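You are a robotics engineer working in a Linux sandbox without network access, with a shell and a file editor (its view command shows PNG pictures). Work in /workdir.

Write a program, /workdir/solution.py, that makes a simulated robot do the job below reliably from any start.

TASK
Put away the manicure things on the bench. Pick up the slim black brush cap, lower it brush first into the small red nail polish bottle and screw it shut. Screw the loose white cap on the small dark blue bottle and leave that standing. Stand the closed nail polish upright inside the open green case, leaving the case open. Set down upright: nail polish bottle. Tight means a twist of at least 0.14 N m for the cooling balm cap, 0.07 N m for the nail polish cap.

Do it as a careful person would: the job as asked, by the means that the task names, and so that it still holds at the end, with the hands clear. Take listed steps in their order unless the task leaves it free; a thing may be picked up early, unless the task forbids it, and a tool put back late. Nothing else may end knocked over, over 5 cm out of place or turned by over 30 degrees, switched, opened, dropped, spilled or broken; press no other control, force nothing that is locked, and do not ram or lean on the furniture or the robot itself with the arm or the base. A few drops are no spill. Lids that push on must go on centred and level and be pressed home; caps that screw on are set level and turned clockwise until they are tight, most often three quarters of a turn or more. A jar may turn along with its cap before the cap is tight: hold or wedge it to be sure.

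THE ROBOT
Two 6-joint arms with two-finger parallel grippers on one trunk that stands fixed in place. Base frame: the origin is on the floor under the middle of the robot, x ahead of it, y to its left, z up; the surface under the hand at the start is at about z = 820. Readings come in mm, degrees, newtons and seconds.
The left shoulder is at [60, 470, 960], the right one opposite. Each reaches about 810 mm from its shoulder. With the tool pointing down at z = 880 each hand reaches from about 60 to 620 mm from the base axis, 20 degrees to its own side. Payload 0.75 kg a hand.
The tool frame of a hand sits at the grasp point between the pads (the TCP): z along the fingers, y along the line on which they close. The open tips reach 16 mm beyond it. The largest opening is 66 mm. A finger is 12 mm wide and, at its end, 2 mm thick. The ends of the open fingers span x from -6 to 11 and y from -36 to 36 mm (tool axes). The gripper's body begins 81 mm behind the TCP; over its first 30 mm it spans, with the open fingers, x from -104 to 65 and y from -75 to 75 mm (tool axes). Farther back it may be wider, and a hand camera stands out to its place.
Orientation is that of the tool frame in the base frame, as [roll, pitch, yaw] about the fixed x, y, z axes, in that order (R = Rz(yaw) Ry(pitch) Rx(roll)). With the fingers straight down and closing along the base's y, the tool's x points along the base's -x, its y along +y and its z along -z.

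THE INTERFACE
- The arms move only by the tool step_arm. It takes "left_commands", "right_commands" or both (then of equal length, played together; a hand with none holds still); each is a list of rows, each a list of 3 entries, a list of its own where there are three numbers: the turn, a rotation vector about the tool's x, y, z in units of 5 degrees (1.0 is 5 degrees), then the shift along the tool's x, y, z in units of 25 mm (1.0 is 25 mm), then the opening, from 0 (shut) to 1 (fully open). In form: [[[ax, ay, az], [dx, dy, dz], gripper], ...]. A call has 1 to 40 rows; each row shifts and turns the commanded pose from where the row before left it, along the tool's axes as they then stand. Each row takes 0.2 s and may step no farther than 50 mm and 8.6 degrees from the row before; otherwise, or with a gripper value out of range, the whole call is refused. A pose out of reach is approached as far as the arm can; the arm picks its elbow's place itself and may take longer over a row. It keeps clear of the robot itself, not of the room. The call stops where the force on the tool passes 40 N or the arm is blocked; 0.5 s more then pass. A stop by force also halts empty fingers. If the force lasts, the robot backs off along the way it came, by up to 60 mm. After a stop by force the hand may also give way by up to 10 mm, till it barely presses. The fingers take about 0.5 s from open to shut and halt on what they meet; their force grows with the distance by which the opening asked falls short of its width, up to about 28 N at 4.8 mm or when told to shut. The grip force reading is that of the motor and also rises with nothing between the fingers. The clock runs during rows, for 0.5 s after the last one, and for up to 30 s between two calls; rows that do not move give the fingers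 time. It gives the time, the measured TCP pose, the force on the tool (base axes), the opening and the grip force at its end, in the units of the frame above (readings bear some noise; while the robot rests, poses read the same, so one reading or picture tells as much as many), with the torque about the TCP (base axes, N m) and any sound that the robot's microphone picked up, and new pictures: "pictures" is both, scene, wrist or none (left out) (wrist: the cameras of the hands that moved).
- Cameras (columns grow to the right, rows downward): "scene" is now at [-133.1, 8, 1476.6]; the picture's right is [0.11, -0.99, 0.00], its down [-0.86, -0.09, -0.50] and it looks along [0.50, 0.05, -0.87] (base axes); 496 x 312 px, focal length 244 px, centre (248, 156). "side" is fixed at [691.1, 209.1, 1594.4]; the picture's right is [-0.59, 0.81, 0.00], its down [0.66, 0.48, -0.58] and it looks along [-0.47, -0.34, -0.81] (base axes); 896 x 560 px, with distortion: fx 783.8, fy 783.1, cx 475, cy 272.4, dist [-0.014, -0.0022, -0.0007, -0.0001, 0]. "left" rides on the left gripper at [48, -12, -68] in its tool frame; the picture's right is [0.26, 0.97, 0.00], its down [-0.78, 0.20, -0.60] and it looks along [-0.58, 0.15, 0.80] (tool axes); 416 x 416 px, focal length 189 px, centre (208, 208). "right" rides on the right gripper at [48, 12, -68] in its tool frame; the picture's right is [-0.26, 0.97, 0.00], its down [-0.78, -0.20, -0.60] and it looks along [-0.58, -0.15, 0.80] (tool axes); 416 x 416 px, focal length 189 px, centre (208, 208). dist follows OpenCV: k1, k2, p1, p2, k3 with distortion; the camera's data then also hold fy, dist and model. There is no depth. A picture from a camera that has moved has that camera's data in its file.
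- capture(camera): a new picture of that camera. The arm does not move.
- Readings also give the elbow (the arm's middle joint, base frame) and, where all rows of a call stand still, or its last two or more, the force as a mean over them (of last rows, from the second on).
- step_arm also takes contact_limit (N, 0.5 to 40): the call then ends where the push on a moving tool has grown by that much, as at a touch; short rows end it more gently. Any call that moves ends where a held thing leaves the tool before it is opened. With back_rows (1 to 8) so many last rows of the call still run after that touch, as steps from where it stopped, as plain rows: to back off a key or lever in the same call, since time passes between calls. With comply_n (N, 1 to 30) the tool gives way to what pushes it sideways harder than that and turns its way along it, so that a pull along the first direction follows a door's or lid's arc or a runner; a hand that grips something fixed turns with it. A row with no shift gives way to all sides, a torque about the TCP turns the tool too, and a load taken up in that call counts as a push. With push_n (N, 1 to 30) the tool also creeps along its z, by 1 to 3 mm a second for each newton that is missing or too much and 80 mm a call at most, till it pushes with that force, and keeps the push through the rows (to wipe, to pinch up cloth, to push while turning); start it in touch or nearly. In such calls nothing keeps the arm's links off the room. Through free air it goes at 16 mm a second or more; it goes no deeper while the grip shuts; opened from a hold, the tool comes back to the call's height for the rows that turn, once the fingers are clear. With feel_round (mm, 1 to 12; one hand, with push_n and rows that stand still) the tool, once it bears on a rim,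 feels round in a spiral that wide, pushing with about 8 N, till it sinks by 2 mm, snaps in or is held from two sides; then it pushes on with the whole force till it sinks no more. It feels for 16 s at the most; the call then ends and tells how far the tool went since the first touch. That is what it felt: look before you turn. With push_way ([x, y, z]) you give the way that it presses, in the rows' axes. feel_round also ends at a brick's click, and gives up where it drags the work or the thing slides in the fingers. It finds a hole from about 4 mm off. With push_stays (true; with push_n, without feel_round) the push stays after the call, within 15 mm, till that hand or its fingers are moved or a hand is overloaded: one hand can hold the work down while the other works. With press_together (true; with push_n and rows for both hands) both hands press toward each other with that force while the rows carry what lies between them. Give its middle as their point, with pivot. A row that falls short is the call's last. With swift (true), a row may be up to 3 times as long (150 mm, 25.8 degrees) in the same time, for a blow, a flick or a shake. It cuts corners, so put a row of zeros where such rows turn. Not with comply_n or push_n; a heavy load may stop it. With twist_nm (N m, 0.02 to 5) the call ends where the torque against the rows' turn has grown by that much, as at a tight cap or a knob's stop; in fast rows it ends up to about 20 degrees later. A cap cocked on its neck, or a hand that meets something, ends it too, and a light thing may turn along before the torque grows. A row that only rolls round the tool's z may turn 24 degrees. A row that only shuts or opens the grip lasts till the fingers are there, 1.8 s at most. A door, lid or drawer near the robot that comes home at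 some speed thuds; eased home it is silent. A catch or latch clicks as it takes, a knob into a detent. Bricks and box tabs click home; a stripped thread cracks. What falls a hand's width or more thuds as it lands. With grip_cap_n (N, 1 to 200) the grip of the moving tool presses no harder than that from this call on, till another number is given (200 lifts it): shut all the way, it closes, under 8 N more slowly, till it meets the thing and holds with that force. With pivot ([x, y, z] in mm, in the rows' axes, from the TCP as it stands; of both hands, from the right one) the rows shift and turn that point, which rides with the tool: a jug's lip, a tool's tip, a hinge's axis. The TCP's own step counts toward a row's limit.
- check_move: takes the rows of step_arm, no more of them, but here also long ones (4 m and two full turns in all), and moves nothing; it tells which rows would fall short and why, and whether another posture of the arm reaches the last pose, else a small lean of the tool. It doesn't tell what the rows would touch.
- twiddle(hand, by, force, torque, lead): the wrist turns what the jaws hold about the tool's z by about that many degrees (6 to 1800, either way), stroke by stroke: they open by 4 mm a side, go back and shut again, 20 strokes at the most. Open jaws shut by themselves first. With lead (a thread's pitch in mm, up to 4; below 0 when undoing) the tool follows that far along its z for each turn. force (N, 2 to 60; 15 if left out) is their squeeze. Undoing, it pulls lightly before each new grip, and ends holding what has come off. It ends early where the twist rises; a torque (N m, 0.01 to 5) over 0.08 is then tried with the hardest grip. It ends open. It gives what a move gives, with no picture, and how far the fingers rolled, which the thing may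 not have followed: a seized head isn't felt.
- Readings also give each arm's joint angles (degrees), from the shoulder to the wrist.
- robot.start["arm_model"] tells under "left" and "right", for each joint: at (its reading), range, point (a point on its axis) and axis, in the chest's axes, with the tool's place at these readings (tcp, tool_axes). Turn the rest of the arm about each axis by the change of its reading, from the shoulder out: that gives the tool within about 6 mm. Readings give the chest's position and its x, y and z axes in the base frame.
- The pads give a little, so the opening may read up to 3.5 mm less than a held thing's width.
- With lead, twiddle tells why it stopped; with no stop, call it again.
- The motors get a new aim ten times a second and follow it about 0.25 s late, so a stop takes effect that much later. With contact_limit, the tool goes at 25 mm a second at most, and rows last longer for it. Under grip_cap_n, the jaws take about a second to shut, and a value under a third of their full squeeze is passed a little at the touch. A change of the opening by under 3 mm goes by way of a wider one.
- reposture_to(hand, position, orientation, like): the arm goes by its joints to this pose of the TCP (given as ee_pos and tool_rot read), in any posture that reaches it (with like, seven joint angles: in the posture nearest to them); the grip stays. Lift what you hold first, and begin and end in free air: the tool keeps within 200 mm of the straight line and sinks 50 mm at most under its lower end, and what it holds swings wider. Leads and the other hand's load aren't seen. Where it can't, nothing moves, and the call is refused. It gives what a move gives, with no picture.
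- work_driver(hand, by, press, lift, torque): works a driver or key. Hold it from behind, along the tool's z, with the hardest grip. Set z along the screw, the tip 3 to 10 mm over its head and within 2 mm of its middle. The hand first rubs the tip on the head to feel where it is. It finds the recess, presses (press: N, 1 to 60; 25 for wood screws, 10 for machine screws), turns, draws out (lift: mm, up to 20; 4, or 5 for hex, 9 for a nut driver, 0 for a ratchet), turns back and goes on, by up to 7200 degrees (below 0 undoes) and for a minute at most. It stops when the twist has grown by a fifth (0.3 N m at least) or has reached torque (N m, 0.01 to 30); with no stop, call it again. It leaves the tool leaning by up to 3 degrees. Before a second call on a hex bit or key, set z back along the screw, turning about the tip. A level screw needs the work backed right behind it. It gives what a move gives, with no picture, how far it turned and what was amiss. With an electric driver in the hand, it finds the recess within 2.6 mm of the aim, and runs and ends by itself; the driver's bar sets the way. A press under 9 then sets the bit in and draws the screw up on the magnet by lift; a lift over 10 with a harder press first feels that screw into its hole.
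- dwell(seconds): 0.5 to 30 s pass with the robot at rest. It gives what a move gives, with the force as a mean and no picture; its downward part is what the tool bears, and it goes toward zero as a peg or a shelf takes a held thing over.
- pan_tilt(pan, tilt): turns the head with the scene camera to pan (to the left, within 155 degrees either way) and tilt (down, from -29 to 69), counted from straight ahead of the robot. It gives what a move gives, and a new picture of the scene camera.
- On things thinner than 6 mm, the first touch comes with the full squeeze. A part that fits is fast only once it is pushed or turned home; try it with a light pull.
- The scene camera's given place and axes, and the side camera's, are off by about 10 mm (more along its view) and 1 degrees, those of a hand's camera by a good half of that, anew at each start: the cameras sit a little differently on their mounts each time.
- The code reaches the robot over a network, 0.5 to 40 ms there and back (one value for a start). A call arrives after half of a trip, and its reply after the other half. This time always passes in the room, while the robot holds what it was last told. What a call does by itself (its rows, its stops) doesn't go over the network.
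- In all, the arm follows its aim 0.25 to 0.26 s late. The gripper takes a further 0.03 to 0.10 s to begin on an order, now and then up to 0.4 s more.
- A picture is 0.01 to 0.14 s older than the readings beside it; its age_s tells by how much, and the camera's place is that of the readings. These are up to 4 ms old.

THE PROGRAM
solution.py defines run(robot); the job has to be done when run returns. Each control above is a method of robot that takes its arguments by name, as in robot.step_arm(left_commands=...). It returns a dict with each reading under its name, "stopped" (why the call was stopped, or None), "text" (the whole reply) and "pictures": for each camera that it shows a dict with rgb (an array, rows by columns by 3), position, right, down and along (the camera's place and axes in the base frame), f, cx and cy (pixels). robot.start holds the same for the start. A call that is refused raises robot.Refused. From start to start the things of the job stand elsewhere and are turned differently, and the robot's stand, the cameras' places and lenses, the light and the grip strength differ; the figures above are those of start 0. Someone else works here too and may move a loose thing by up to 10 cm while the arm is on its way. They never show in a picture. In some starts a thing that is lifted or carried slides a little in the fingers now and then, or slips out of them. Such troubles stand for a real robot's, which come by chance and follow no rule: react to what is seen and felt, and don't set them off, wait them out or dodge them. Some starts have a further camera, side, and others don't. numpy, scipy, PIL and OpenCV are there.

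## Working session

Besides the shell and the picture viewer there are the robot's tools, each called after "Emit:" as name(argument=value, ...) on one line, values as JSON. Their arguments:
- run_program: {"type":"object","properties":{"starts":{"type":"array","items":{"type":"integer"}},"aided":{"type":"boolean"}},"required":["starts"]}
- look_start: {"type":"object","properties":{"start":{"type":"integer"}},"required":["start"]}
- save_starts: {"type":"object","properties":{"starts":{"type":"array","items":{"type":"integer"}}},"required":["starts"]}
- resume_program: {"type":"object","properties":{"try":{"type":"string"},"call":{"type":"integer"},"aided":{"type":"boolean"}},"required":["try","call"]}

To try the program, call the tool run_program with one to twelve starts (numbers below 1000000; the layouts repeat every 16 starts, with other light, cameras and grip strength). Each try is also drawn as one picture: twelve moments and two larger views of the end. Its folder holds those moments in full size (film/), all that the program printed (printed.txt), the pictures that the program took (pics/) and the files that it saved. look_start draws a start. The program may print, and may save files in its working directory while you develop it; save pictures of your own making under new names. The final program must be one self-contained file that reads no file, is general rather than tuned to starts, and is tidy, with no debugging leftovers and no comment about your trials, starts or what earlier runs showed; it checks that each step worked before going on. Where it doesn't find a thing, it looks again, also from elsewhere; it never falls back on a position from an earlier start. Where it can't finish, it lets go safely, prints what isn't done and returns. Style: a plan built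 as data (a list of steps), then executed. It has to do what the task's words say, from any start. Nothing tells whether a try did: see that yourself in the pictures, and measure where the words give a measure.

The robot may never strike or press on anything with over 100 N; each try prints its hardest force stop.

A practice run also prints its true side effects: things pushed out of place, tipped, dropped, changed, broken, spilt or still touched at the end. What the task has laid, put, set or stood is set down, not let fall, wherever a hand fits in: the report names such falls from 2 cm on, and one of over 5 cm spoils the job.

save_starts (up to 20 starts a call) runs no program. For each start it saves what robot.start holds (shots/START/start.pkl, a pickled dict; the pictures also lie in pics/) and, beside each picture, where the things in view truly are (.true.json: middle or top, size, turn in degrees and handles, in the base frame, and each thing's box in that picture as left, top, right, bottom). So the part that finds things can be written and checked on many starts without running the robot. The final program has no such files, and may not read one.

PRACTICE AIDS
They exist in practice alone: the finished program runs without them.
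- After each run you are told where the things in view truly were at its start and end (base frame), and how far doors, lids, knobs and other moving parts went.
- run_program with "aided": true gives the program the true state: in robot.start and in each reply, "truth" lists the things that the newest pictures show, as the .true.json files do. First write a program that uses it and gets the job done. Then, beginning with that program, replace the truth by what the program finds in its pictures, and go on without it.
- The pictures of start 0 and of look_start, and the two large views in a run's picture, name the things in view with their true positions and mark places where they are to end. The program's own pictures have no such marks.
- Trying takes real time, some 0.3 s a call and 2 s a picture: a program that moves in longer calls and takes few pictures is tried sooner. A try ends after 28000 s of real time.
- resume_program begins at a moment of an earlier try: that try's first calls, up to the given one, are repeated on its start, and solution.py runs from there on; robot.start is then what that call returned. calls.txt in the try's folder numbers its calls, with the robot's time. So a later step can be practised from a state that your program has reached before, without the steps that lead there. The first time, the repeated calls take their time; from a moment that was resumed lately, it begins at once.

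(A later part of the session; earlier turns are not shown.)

Emit:
run_program(starts=[112,113,114,115,116,117,118,119])

```text
start 112: the program ran to its end; ended at 433 s after 294 calls; force stops 0; side effects: none; picture: runs/051_start112/film.png
truly, at the start (base frame, mm): nail polish bottle middle [462.0, -185.0, 837.0], turned -163.0 degrees; cooling balm bottle middle [430.0, -12.0, 854.0], turned -52.0 degrees; travel soap case top [339.0, 160.0, 823.0], turned 179.0 degrees; travel soap case lid middle [338.0, 108.0, 887.0], turned to 120.0 degrees (shut 0.0, open 140.0); nail polish cap middle [400.0, -200.0, 850.0], turned -90.0 degrees; travel soap case middle [339.0, 160.0, 838.0], turned 179.0 degrees; cooling balm cap middle [340.0, 0.0, 829.0], turned -90.0 degrees; hand soap pump middle [554.0, 250.0, 975.0], slid to -0.0 (shut 0.0, open 12.0); lipstick cap middle [540.0, -270.0, 871.0], turned -90.0 degrees; hand soap bottle middle [565.0, 250.0, 886.0], turned -90.0 degrees; lipstick middle [540.0, -270.0, 853.0], turned -90.0 degrees; makeup sponge middle [555.0, -200.0, 834.0]; mouthwash cap middle [555.0, 370.0, 982.0], turned -90.0 degrees; mouthwash bottle middle [555.0, 370.0, 904.0], turned -90.0 degrees; wax pot middle [590.0, -72.0, 864.0], turned -110.0 degrees; gel nail tip middle [640.0, 136.0, 849.0], turned -90.0 degrees
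truly, at the end (base frame, mm): nail polish bottle middle [339.0, 162.0, 841.0], turned -164.0 degrees; cooling balm bottle middle [430.0, -12.0, 854.0], turned 57.0 degrees; travel soap case top [339.0, 160.0, 823.0], turned 179.0 degrees; nail polish cap middle [339.0, 162.0, 862.0], turned -31.0 degrees; mouthwash cap middle [555.0, 370.0, 982.0], turned -90.0 degrees; travel soap case middle [339.0, 160.0, 838.0], turned 179.0 degrees; mouthwash bottle middle [555.0, 370.0, 904.0], turned -90.0 degrees; hand soap pump middle [554.0, 250.0, 975.0], slid to -0.0 (shut 0.0, open 12.0); towel tongs middle [522.0, -455.0, 828.0], turned -90.0 degrees; lipstick cap middle [540.0, -270.0, 871.0], turned -90.0 degrees; travel soap case lid middle [338.0, 108.0, 887.0], turned to 120.1 degrees (shut 0.0, open 140.0); lipstick middle [540.0, -270.0, 853.0], turned -90.0 degrees; sprung arm of the tongs middle [549.0, -470.0, 828.0], turned to 12.0 degrees (shut 0.0, open 12.0); hand soap bottle middle [565.0, 250.0, 886.0], turned -90.0 degrees; toothbrush middle [525.0, 534.0, 827.0], turned -86.0 degrees; makeup sponge middle [555.0, -200.0, 834.0]
truly, parts that move: travel soap case lid turns from 0 (shut) to 140 (open) degrees: 120 at the start, 120 to 120.1 on the way, 120.1 at the end; hand soap pump slides from 0 (shut) to 12 (open) mm: -0 at the start, -0 to -0 on the way, -0 at the end; sprung arm of the tongs turns from 0 (shut) to 12 (open) degrees: 12 at the start, 12 to 12 on the way, 12 at the end; toothbrush key slides from 0 (shut) to 3 (open) mm: -0 at the start, -0 to -0 on the way, -0 at the end; right bench drawer slides from 0 (shut) to 400 (open) mm: 0 at the start, 0 to 0 on the way, 0 at the end; wax warmer dial turns from 0 (shut) to 180 (open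) degrees: 0 at the start, 0 to 0 on the way, 0 at the end; middle bench drawer slides from 0 (shut) to 400 (open) mm: 0 at the start, 0 to 0 on the way, 0 at the end
The job is done.

start 113: the program ran to its end; ended at 431 s after 327 calls; force stops 0; side effects: none; picture: runs/051_start113/film.png
truly, at the start (base frame, mm): nail polish bottle middle [363.0, -170.0, 837.0], turned -97.0 degrees; cooling balm bottle middle [465.0, 43.0, 854.0], turned 151.0 degrees; travel soap case top [366.0, 170.0, 823.0], turned 77.0 degrees; travel soap case lid middle [315.0, 181.0, 887.0], turned to 120.0 degrees (shut 0.0, open 140.0); travel soap case middle [366.0, 170.0, 838.0], turned 77.0 degrees; nail polish cap middle [450.0, -200.0, 850.0], turned -90.0 degrees; cooling balm cap middle [390.0, 0.0, 829.0], turned -90.0 degrees; hand soap pump middle [604.0, 250.0, 975.0], slid to -0.0 (shut 0.0, open 12.0); lipstick cap middle [590.0, -270.0, 871.0], turned -90.0 degrees; hand soap bottle middle [615.0, 250.0, 886.0], turned -90.0 degrees; makeup sponge middle [605.0, -200.0, 834.0]; lipstick middle [590.0, -270.0, 853.0], turned -90.0 degrees; mouthwash cap middle [605.0, 370.0, 982.0], turned -90.0 degrees; wax pot middle [640.0, -72.0, 864.0], turned -110.0 degrees; mouthwash bottle middle [605.0, 370.0, 904.0], turned -90.0 degrees; gel nail tip middle [690.0, 117.0, 849.0], turned -90.0 degrees
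truly, at the end (base frame, mm): nail polish bottle middle [370.0, 169.0, 841.0], turned -85.0 degrees; cooling balm bottle middle [465.0, 44.0, 854.0], turned 16.0 degrees; travel soap case top [366.0, 170.0, 823.0], turned 77.0 degrees; travel soap case lid middle [316.0, 181.0, 887.0], turned to 120.1 degrees (shut 0.0, open 140.0); nail polish cap middle [370.0, 169.0, 862.0], turned -76.0 degrees; travel soap case middle [366.0, 170.0, 838.0], turned 77.0 degrees; mouthwash cap middle [605.0, 370.0, 982.0], turned -90.0 degrees; mouthwash bottle middle [605.0, 370.0, 904.0], turned -90.0 degrees; hand soap pump middle [604.0, 250.0, 975.0], slid to -0.0 (shut 0.0, open 12.0); towel tongs middle [572.0, -455.0, 828.0], turned -90.0 degrees; lipstick cap middle [590.0, -270.0, 871.0], turned -90.0 degrees; lipstick middle [590.0, -270.0, 853.0], turned -90.0 degrees; sprung arm of the tongs middle [599.0, -470.0, 828.0], turned to 12.0 degrees (shut 0.0, open 12.0); hand soap bottle middle [615.0, 250.0, 886.0], turned -90.0 degrees; toothbrush middle [575.0, 534.0, 827.0], turned -86.0 degrees; cooling balm cap middle [465.0, 44.0, 882.0], turned 166.0 degrees
truly, parts that move: travel soap case lid turns from 0 (shut) to 140 (open) degrees: 120 at the start, 120 to 120.1 on the way, 120.1 at the end; hand soap pump slides from 0 (shut) to 12 (open) mm: -0 at the start, -0 to -0 on the way, -0 at the end; sprung arm of the tongs turns from 0 (shut) to 12 (open) degrees: 12 at the start, 12 to 12 on the way, 12 at the end; middle bench drawer slides from 0 (shut) to 400 (open) mm: 0 at the start, 0 to 0 on the way, 0 at the end; toothbrush key slides from 0 (shut) to 3 (open) mm: -0 at the start, -0 to -0 on the way, -0 at the end; right bench drawer slides from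 0 (shut) to 400 (open) mm: 0 at the start, 0 to 0 on the way, 0 at the end; straightener arm turns from -9 (shut) to 0 (open) degrees: -9 at the start, -9 to -9 on the way, -9 at the end
The job is done.

start 114: the program ran to its end; ended at 394 s after 289 calls; force stops 0; side effects: none; picture: runs/051_start114/film.png
truly, at the start (base frame, mm): nail polish bottle middle [434.0, -89.0, 837.0], turned 98.0 degrees; cooling balm bottle middle [484.0, -51.0, 854.0], turned -102.0 degrees; travel soap case top [477.0, 217.0, 823.0], turned -65.0 degrees; nail polish cap middle [450.0, -200.0, 850.0], turned -90.0 degrees; cooling balm cap middle [390.0, 0.0, 829.0], turned -90.0 degrees; travel soap case lid middle [524.0, 239.0, 887.0], turned to 120.0 degrees (shut 0.0, open 140.0); travel soap case middle [477.0, 217.0, 838.0], turned -65.0 degrees; hand soap pump middle [604.0, 250.0, 975.0], slid to -0.0 (shut 0.0, open 12.0); lipstick cap middle [590.0, -270.0, 871.0], turned -90.0 degrees; lipstick middle [590.0, -270.0, 853.0], turned -90.0 degrees; makeup sponge middle [605.0, -200.0, 834.0]; hand soap bottle middle [615.0, 250.0, 886.0], turned -90.0 degrees; mouthwash cap middle [605.0, 370.0, 982.0], turned -90.0 degrees
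truly, at the end (base frame, mm): nail polish bottle middle [475.0, 216.0, 841.0], turned -104.0 degrees; cooling balm bottle middle [484.0, -52.0, 854.0], turned -4.0 degrees; travel soap case top [477.0, 217.0, 823.0], turned -66.0 degrees; nail polish cap middle [475.0, 216.0, 862.0], turned 67.0 degrees; travel soap case lid middle [525.0, 238.0, 887.0], turned to 120.1 degrees (shut 0.0, open 140.0); travel soap case middle [477.0, 217.0, 838.0], turned -66.0 degrees; mouthwash cap middle [605.0, 370.0, 982.0], turned -90.0 degrees; mouthwash bottle middle [605.0, 370.0, 904.0], turned -90.0 degrees; hand soap pump middle [604.0, 250.0, 975.0], slid to -0.0 (shut 0.0, open 12.0); towel tongs middle [572.0, -455.0, 828.0], turned -90.0 degrees; lipstick cap middle [590.0, -270.0, 871.0], turned -90.0 degrees; lipstick middle [590.0, -270.0, 853.0], turned -90.0 degrees; sprung arm of the tongs middle [599.0, -470.0, 828.0], turned to 12.0 degrees (shut 0.0, open 12.0); toothbrush middle [575.0, 534.0, 827.0], turned -86.0 degrees; hand soap bottle middle [615.0, 250.0, 886.0], turned -90.0 degrees; cooling balm cap middle [484.0, -52.0, 883.0], turned -96.0 degrees
truly, parts that move: travel soap case lid turns from 0 (shut) to 140 (open) degrees: 120 at the start, 120 to 120.1 on the way, 120.1 at the end; hand soap pump slides from 0 (shut) to 12 (open) mm: -0 at the start, -0 to -0 on the way, -0 at the end; sprung arm of the tongs turns from 0 (shut) to 12 (open) degrees: 12 at the start, 12 to 12 on the way, 12 at the end; middle bench drawer slides from 0 (shut) to 400 (open) mm: 0 at the start, 0 to 0 on the way, 0 at the end; toothbrush key slides from 0 (shut) to 3 (open) mm: -0 at the start, -0 to -0 on the way, -0 at the end; right bench drawer slides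 from 0 (shut) to 400 (open) mm: 0 at the start, 0 to 0 on the way, 0 at the end; wax warmer dial turns from 0 (shut) to 180 (open) degrees: 0 at the start, 0 to 0 on the way, 0 at the end
The job is done.

start 115: the program ran to its end; ended at 403 s after 280 calls; force stops 0; side effects: none; picture: runs/051_start115/film.png
truly, at the start (base frame, mm): nail polish bottle middle [456.0, 37.0, 837.0], turned 172.0 degrees; cooling balm bottle middle [394.0, -43.0, 854.0], turned 140.0 degrees; travel soap case top [362.0, 250.0, 823.0], turned -97.0 degrees; travel soap case lid middle [414.0, 244.0, 887.0], turned to 120.0 degrees (shut 0.0, open 140.0); travel soap case middle [362.0, 250.0, 838.0], turned -97.0 degrees; nail polish cap middle [400.0, -200.0, 850.0], turned -90.0 degrees; cooling balm cap middle [340.0, 0.0, 829.0], turned -90.0 degrees; hand soap pump middle [554.0, 250.0, 975.0], slid to -0.0 (shut 0.0, open 12.0); hand soap bottle middle [565.0, 250.0, 886.0], turned -90.0 degrees; mouthwash cap middle [555.0, 370.0, 982.0], turned -90.0 degrees; lipstick cap middle [540.0, -270.0, 871.0], turned -90.0 degrees; mouthwash bottle middle [555.0, 370.0, 904.0], turned -90.0 degrees; lipstick middle [540.0, -270.0, 853.0], turned -90.0 degrees; makeup sponge middle [555.0, -200.0, 834.0]; gel nail tip middle [640.0, 155.0, 849.0], turned -90.0 degrees; gel nail tip middle [640.0, 174.0, 849.0], turned -90.0 degrees
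truly, at the end (base frame, mm): nail polish bottle middle [361.0, 249.0, 841.0], turned -104.0 degrees; cooling balm bottle middle [394.0, -38.0, 854.0], turned -65.0 degrees; travel soap case top [363.0, 250.0, 823.0], turned -97.0 degrees; nail polish cap middle [361.0, 249.0, 862.0], turned -48.0 degrees; travel soap case lid middle [414.0, 244.0, 887.0], turned to 120.1 degrees (shut 0.0, open 140.0); travel soap case middle [363.0, 250.0, 838.0], turned -97.0 degrees; mouthwash cap middle [555.0, 370.0, 982.0], turned -90.0 degrees; mouthwash bottle middle [555.0, 370.0, 904.0], turned -90.0 degrees; hand soap pump middle [554.0, 250.0, 975.0], slid to -0.0 (shut 0.0, open 12.0); towel tongs middle [522.0, -455.0, 828.0], turned -90.0 degrees; lipstick cap middle [540.0, -270.0, 871.0], turned -90.0 degrees; lipstick middle [540.0, -270.0, 853.0], turned -90.0 degrees; sprung arm of the tongs middle [548.0, -470.0, 828.0], turned to 12.0 degrees (shut 0.0, open 12.0); hand soap bottle middle [565.0, 250.0, 886.0], turned -90.0 degrees; toothbrush middle [525.0, 534.0, 827.0], turned -86.0 degrees; makeup sponge middle [555.0, -200.0, 834.0]
truly, parts that move: travel soap case lid turns from 0 (shut) to 140 (open) degrees: 120 at the start, 120 to 120.1 on the way, 120.1 at the end; hand soap pump slides from 0 (shut) to 12 (open) mm: -0 at the start, -0 to -0 on the way, -0 at the end; sprung arm of the tongs turns from 0 (shut) to 12 (open) degrees: 12 at the start, 12 to 12 on the way, 12 at the end; toothbrush key slides from 0 (shut) to 3 (open) mm: -0 at the start, -0 to -0 on the way, -0 at the end; middle bench drawer slides from 0 (shut) to 400 (open) mm: 0 at the start, 0 to 0 on the way, 0 at the end; right bench drawer slides from 0 (shut) to 400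 (open) mm: 0 at the start, 0 to 0 on the way, 0 at the end; wax warmer dial turns from 0 (shut) to 180 (open) degrees: 0 at the start, 0 to 0 on the way, 0 at the end
The job is done.

start 116: the program ran to its end; ended at 498 s after 332 calls; force stops 0; side effects: none; picture: runs/051_start116/film.png
truly, at the start (base frame, mm): nail polish bottle middle [462.0, -155.0, 837.0], turned 57.0 degrees; cooling balm bottle middle [391.0, -80.0, 854.0], turned 12.0 degrees; travel soap case top [395.0, 282.0, 823.0], turned -165.0 degrees; nail polish cap middle [450.0, -200.0, 850.0], turned -90.0 degrees; cooling balm cap middle [390.0, 0.0, 829.0], turned -90.0 degrees; travel soap case lid middle [408.0, 232.0, 887.0], turned to 120.0 degrees (shut 0.0, open 140.0); travel soap case middle [395.0, 282.0, 838.0], turned -165.0 degrees; lipstick cap middle [590.0, -270.0, 871.0], turned -90.0 degrees; makeup sponge middle [605.0, -200.0, 834.0]; lipstick middle [590.0, -270.0, 853.0], turned -90.0 degrees; hand soap pump middle [604.0, 250.0, 975.0], slid to -0.0 (shut 0.0, open 12.0); wax pot middle [640.0, -72.0, 864.0], turned -110.0 degrees; hand soap bottle middle [615.0, 250.0, 886.0], turned -90.0 degrees; mouthwash cap middle [605.0, 370.0, 982.0], turned -90.0 degrees; face cream lid middle [730.0, -220.0, 866.0], turned -90.0 degrees; towel tongs middle [572.0, -455.0, 828.0], turned -90.0 degrees
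truly, at the end (base frame, mm): nail polish bottle middle [392.0, 284.0, 841.0], turned -75.0 degrees; cooling balm bottle middle [394.0, -82.0, 854.0], turned 25.0 degrees; travel soap case top [395.0, 282.0, 823.0], turned -165.0 degrees; nail polish cap middle [392.0, 284.0, 862.0], turned -153.0 degrees; travel soap case lid middle [408.0, 232.0, 887.0], turned to 120.1 degrees (shut 0.0, open 140.0); travel soap case middle [395.0, 282.0, 838.0], turned -165.0 degrees; mouthwash cap middle [605.0, 370.0, 982.0], turned -90.0 degrees; mouthwash bottle middle [605.0, 370.0, 904.0], turned -90.0 degrees; hand soap pump middle [604.0, 250.0, 975.0], slid to -0.0 (shut 0.0, open 12.0); towel tongs middle [572.0, -455.0, 828.0], turned -90.0 degrees; cooling balm cap middle [394.0, -82.0, 883.0], turned -75.0 degrees; lipstick cap middle [590.0, -270.0, 871.0], turned -90.0 degrees; lipstick middle [590.0, -270.0, 853.0], turned -90.0 degrees; sprung arm of the tongs middle [599.0, -470.0, 828.0], turned to 12.0 degrees (shut 0.0, open 12.0); toothbrush middle [575.0, 534.0, 827.0], turned -86.0 degrees; hand soap bottle middle [615.0, 250.0, 886.0], turned -90.0 degrees
truly, parts that move: travel soap case lid turns from 0 (shut) to 140 (open) degrees: 120 at the start, 120 to 120.1 on the way, 120.1 at the end; hand soap pump slides from 0 (shut) to 12 (open) mm: -0 at the start, -0 to -0 on the way, -0 at the end; sprung arm of the tongs turns from 0 (shut) to 12 (open) degrees: 12 at the start, 12 to 12 on the way, 12 at the end; right bench drawer slides from 0 (shut) to 400 (open) mm: 0 at the start, 0 to 0 on the way, 0 at the end; middle bench drawer slides from 0 (shut) to 400 (open) mm: 0 at the start, 0 to 0 on the way, 0 at the end; toothbrush key slides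 from 0 (shut) to 3 (open) mm: -0 at the start, -0 to -0 on the way, -0 at the end
Could not make room for the nail polish: no hand can get at the nail polish.
Could not stand the nail polish in the case: the nail polish is not as it was.
The job is done.

start 117: the program ran to its end; ended at 387 s after 284 calls; force stops 0; side effects: none; picture: runs/051_start117/film.png
truly, at the start (base frame, mm): nail polish bottle middle [347.0, -192.0, 837.0], turned -17.0 degrees; cooling balm bottle middle [415.0, -32.0, 854.0], turned -173.0 degrees; travel soap case top [433.0, 166.0, 823.0], turned -99.0 degrees; nail polish cap middle [400.0, -200.0, 850.0], turned -90.0 degrees; cooling balm cap middle [340.0, 0.0, 829.0], turned -90.0 degrees; travel soap case lid middle [484.0, 158.0, 887.0], turned to 120.0 degrees (shut 0.0, open 140.0); travel soap case middle [433.0, 166.0, 838.0], turned -99.0 degrees; lipstick cap middle [540.0, -270.0, 871.0], turned -90.0 degrees; makeup sponge middle [555.0, -200.0, 834.0]; lipstick middle [540.0, -270.0, 853.0], turned -90.0 degrees; hand soap pump middle [554.0, 250.0, 975.0], slid to -0.0 (shut 0.0, open 12.0); wax pot middle [590.0, -72.0, 864.0], turned -110.0 degrees; hand soap bottle middle [565.0, 250.0, 886.0], turned -90.0 degrees; face cream lid middle [680.0, -220.0, 866.0], turned -90.0 degrees; face cream jar middle [680.0, -220.0, 844.0], turned -90.0 degrees; towel tongs middle [522.0, -455.0, 828.0], turned -90.0 degrees
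truly, at the end (base frame, mm): nail polish bottle middle [433.0, 165.0, 841.0], turned 16.0 degrees; cooling balm bottle middle [409.0, -41.0, 854.0], turned 38.0 degrees; travel soap case top [433.0, 166.0, 823.0], turned -99.0 degrees; mouthwash cap middle [555.0, 370.0, 982.0], turned -90.0 degrees; mouthwash bottle middle [555.0, 370.0, 904.0], turned -90.0 degrees; hand soap pump middle [554.0, 250.0, 975.0], slid to -0.0 (shut 0.0, open 12.0); nail polish cap middle [433.0, 165.0, 862.0], turned -72.0 degrees; towel tongs middle [522.0, -455.0, 828.0], turned -90.0 degrees; lipstick cap middle [540.0, -270.0, 871.0], turned -90.0 degrees; travel soap case middle [433.0, 166.0, 838.0], turned -99.0 degrees; travel soap case lid middle [485.0, 157.0, 887.0], turned to 120.1 degrees (shut 0.0, open 140.0); lipstick middle [540.0, -270.0, 853.0], turned -90.0 degrees; hand soap bottle middle [565.0, 250.0, 886.0], turned -90.0 degrees; toothbrush middle [525.0, 534.0, 827.0], turned -86.0 degrees; sprung arm of the tongs middle [549.0, -470.0, 828.0], turned to 12.0 degrees (shut 0.0, open 12.0); makeup sponge middle [555.0, -200.0, 834.0]
truly, parts that move: travel soap case lid turns from 0 (shut) to 140 (open) degrees: 120 at the start, 120 to 120.1 on the way, 120.1 at the end; hand soap pump slides from 0 (shut) to 12 (open) mm: -0 at the start, -0 to -0 on the way, -0 at the end; sprung arm of the tongs turns from 0 (shut) to 12 (open) degrees: 12 at the start, 12 to 12 on the way, 12 at the end; toothbrush key slides from 0 (shut) to 3 (open) mm: -0 at the start, -0 to -0 on the way, -0 at the end; middle bench drawer slides from 0 (shut) to 400 (open) mm: 0 at the start, 0 to 0 on the way, 0 at the end; right bench drawer slides from 0 (shut) to 400 (open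) mm: 0 at the start, 0 to 0 on the way, 0 at the end; wax warmer dial turns from 0 (shut) to 180 (open) degrees: 0 at the start, 0 to 0 on the way, 0 at the end
Could not lower the brush cap into the nail polish: the nail polish is not as it was.
The job is done.

start 118: the program ran to its end; ended at 408 s after 280 calls; force stops 0; side effects: none; picture: runs/051_start118/film.png
truly, at the start (base frame, mm): nail polish bottle middle [339.0, -17.0, 837.0], turned 13.0 degrees; cooling balm bottle middle [538.0, 101.0, 854.0], turned 39.0 degrees; travel soap case top [376.0, 307.0, 823.0], turned -49.0 degrees; nail polish cap middle [400.0, -150.0, 850.0], turned -90.0 degrees; travel soap case lid middle [415.0, 341.0, 887.0], turned to 120.0 degrees (shut 0.0, open 140.0); cooling balm cap middle [340.0, 50.0, 829.0], turned -90.0 degrees; hand soap pump middle [554.0, 300.0, 975.0], slid to -0.0 (shut 0.0, open 12.0); travel soap case middle [376.0, 307.0, 838.0], turned -49.0 degrees; lipstick cap middle [540.0, -220.0, 871.0], turned -90.0 degrees; mouthwash cap middle [555.0, 420.0, 982.0], turned -90.0 degrees; makeup sponge middle [555.0, -150.0, 834.0]; lipstick middle [540.0, -220.0, 853.0], turned -90.0 degrees; hand soap bottle middle [565.0, 300.0, 886.0], turned -90.0 degrees; wax pot middle [590.0, -22.0, 864.0], turned -110.0 degrees; mouthwash bottle middle [555.0, 420.0, 904.0], turned -90.0 degrees; toothbrush key middle [653.0, 335.0, 920.0], slid to -0.0 (shut 0.0, open 3.0)
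truly, at the end (base frame, mm): nail polish bottle middle [377.0, 303.0, 841.0], turned 71.0 degrees; cooling balm bottle middle [531.0, 114.0, 854.0], turned 169.0 degrees; travel soap case top [377.0, 307.0, 823.0], turned -49.0 degrees; nail polish cap middle [377.0, 303.0, 862.0], turned -47.0 degrees; travel soap case lid middle [416.0, 341.0, 887.0], turned to 120.1 degrees (shut 0.0, open 140.0); travel soap case middle [377.0, 307.0, 838.0], turned -49.0 degrees; mouthwash cap middle [555.0, 420.0, 982.0], turned -90.0 degrees; hand soap pump middle [554.0, 300.0, 975.0], slid to -0.0 (shut 0.0, open 12.0); mouthwash bottle middle [555.0, 420.0, 904.0], turned -90.0 degrees; towel tongs middle [522.0, -405.0, 828.0], turned -90.0 degrees; hand soap bottle middle [565.0, 300.0, 886.0], turned -90.0 degrees; sprung arm of the tongs middle [549.0, -420.0, 828.0], turned to 12.0 degrees (shut 0.0, open 12.0); lipstick cap middle [540.0, -220.0, 871.0], turned -90.0 degrees; lipstick middle [540.0, -220.0, 853.0], turned -90.0 degrees; toothbrush middle [525.0, 584.0, 827.0], turned -86.0 degrees; toothbrush key middle [653.0, 400.0, 920.0], slid to -0.0 (shut 0.0, open 3.0)
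truly, parts that move: travel soap case lid turns from 0 (shut) to 140 (open) degrees: 120 at the start, 120 to 120.1 on the way, 120.1 at the end; hand soap pump slides from 0 (shut) to 12 (open) mm: -0 at the start, -0 to -0 on the way, -0 at the end; toothbrush key slides from 0 (shut) to 3 (open) mm: -0 at the start, -0 to -0 on the way, -0 at the end; sprung arm of the tongs turns from 0 (shut) to 12 (open) degrees: 12 at the start, 12 to 12 on the way, 12 at the end; middle bench drawer slides from 0 (shut) to 400 (open) mm: 0 at the start, 0 to 0 on the way, 0 at the end; wax warmer dial turns from 0 (shut) to 180 (open) degrees: 0 at the start, 0 to 0 on the way, 0 at the end; right bench drawer slides from 0 (shut) to 400 (open) mm: 0 at the start, 0 to 0 on the way, 0 at the end
The job is done.

start 119: the program ran to its end; ended at 400 s after 304 calls; force stops 0; side effects: none; picture: runs/051_start119/film.png
truly, at the start (base frame, mm): nail polish bottle middle [416.0, -96.0, 837.0], turned -74.0 degrees; cooling balm bottle middle [369.0, 121.0, 854.0], turned 98.0 degrees; travel soap case top [393.0, 254.0, 823.0], turned 38.0 degrees; cooling balm cap middle [340.0, 50.0, 829.0], turned -90.0 degrees; nail polish cap middle [400.0, -150.0, 850.0], turned -90.0 degrees; travel soap case lid middle [361.0, 295.0, 887.0], turned to 120.0 degrees (shut 0.0, open 140.0); travel soap case middle [393.0, 254.0, 838.0], turned 38.0 degrees; hand soap pump middle [554.0, 300.0, 975.0], slid to -0.0 (shut 0.0, open 12.0); lipstick cap middle [540.0, -220.0, 871.0], turned -90.0 degrees; makeup sponge middle [555.0, -150.0, 834.0]; lipstick middle [540.0, -220.0, 853.0], turned -90.0 degrees; wax pot middle [590.0, -22.0, 864.0],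 turned -110.0 degrees; mouthwash cap middle [555.0, 420.0, 982.0], turned -90.0 degrees; hand soap bottle middle [565.0, 300.0, 886.0], turned -90.0 degrees; mouthwash bottle middle [555.0, 420.0, 904.0], turned -90.0 degrees; gel nail tip middle [640.0, 186.0, 849.0], turned -90.0 degrees
truly, at the end (base frame, mm): nail polish bottle middle [396.0, 252.0, 841.0], turned -118.0 degrees; cooling balm bottle middle [370.0, 121.0, 854.0], turned -151.0 degrees; travel soap case top [393.0, 254.0, 823.0], turned 38.0 degrees; travel soap case lid middle [361.0, 294.0, 887.0], turned to 120.1 degrees (shut 0.0, open 140.0); nail polish cap middle [396.0, 252.0, 862.0], turned 92.0 degrees; travel soap case middle [393.0, 254.0, 838.0], turned 38.0 degrees; mouthwash cap middle [555.0, 420.0, 982.0], turned -90.0 degrees; hand soap pump middle [554.0, 300.0, 975.0], slid to -0.0 (shut 0.0, open 12.0); mouthwash bottle middle [555.0, 420.0, 904.0], turned -90.0 degrees; towel tongs middle [522.0, -405.0, 828.0], turned -90.0 degrees; cooling balm cap middle [370.0, 121.0, 882.0], turned -69.0 degrees; hand soap bottle middle [565.0, 300.0, 886.0], turned -90.0 degrees; sprung arm of the tongs middle [549.0, -420.0, 828.0], turned to 12.0 degrees (shut 0.0, open 12.0); lipstick cap middle [540.0, -220.0, 871.0], turned -90.0 degrees; lipstick middle [540.0, -220.0, 853.0], turned -90.0 degrees; toothbrush middle [525.0, 584.0, 827.0], turned -86.0 degrees
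truly, parts that move: travel soap case lid turns from 0 (shut) to 140 (open) degrees: 120 at the start, 120 to 120.1 on the way, 120.1 at the end; hand soap pump slides from 0 (shut) to 12 (open) mm: -0 at the start, -0 to -0 on the way, -0 at the end; sprung arm of the tongs turns from 0 (shut) to 12 (open) degrees: 12 at the start, 12 to 12 on the way, 12 at the end; toothbrush key slides from 0 (shut) to 3 (open) mm: -0 at the start, -0 to -0 on the way, -0 at the end; wax warmer dial turns from 0 (shut) to 180 (open) degrees: 0 at the start, 0 to 0 on the way, 0 at the end; right bench drawer slides from 0 (shut) to 400 (open) mm: 0 at the start, 0 to 0 on the way, 0 at the end; middle bench drawer slides from 0 (shut) to 400 (open) mm: 0 at the start, 0 to 0 on the way, 0 at the end
The job is done.
```

```bash
cd /workdir; md5sum solution.py; cat src/*.py | md5sum; ls runs | tail -9; cat dev/endview.py; ls runs/051_start112 runs/051_start112/film
```

```text
0c178f0b107290dac7eb714899b99ffa  solution.py
0c178f0b107290dac7eb714899b99ffa  -
050_start232
051_start112
051_start113
051_start114
051_start115
051_start116
051_start117
051_start118
051_start119
import sys,glob,json,cv2,numpy as np
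# endview.py RUN start:bx,by,px,py ...
run=sys.argv[1]; rows=[[],[]]
for a in sys.argv[2:]:
    s,v=a.split(':'); bx,by,px,py=map(float,v.split(','))
    F=[f for f in sorted(glob.glob(f'/workdir/runs/{run}_start{s}/pics/*.json'),key=lambda f:int(f.split('/')[-1].split('_')[0])) if f.count('.')==1][-14:]
    for k,P in enumerate((np.array([bx,by,860.]),np.array([px,py,858.]))):
        best=None
        for f in F:
            j=json.load(open(f)); d=P-j['position']; z=d@j['along']; u=np.array([d@j['right'],d@j['down']])/z*j['f']+[j['cx'],j['cy']]
            el=np.degrees(np.arcsin(-d[2]/np.linalg.norm(d)))
            if z>0 and 45<u[0]<370 and 45<u[1]<215:
                c=np.linalg.norm(d)+4*abs(el-55)
                if best is None or c<best[0]: best=(c,f,u,z)
        if best:
            _,f,u,z=best; im=cv2.imread(f[:-5]+'.png'); sc=190/(125*189/z)
            im=cv2.warpAffine(im,np.array([[-sc,0,95+sc*u[0]],[0,-sc,95+sc*u[1]]]),(190,190),flags=cv2.INTER_CUBIC)
        else: im=np.zeros((190,190,3),np.uint8)
        cv2.putText(im,s,(2,14),0,.5,(255,0,255),1); rows[k].append(im)
cv2.imwrite('/workdir/v/a.png',np.vstack([np.hstack(r) for r in rows]))
runs/051_start112:
calls.txt
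film
film.png
pics
printed.txt
solution.py

runs/051_start112/film:
00_0s.png
01_26s.png
02_57s.png
03_79s.png
04_103s.png
05_138s.png
06_163s.png
07_208s.png
08_252s.png
09_307s.png
10_383s.png
11_433s.png
```

```bash
cd /workdir; python3 dev/endview.py 051 112:430,-12,339,162 113:465,44,370,169 114:484,-52,475,216 115:394,-38,361,249 116:394,-82,392,284 117:409,-41,433,165 118:531,114,377,303 119:370,121,396,252
```

```text
(no output)
```

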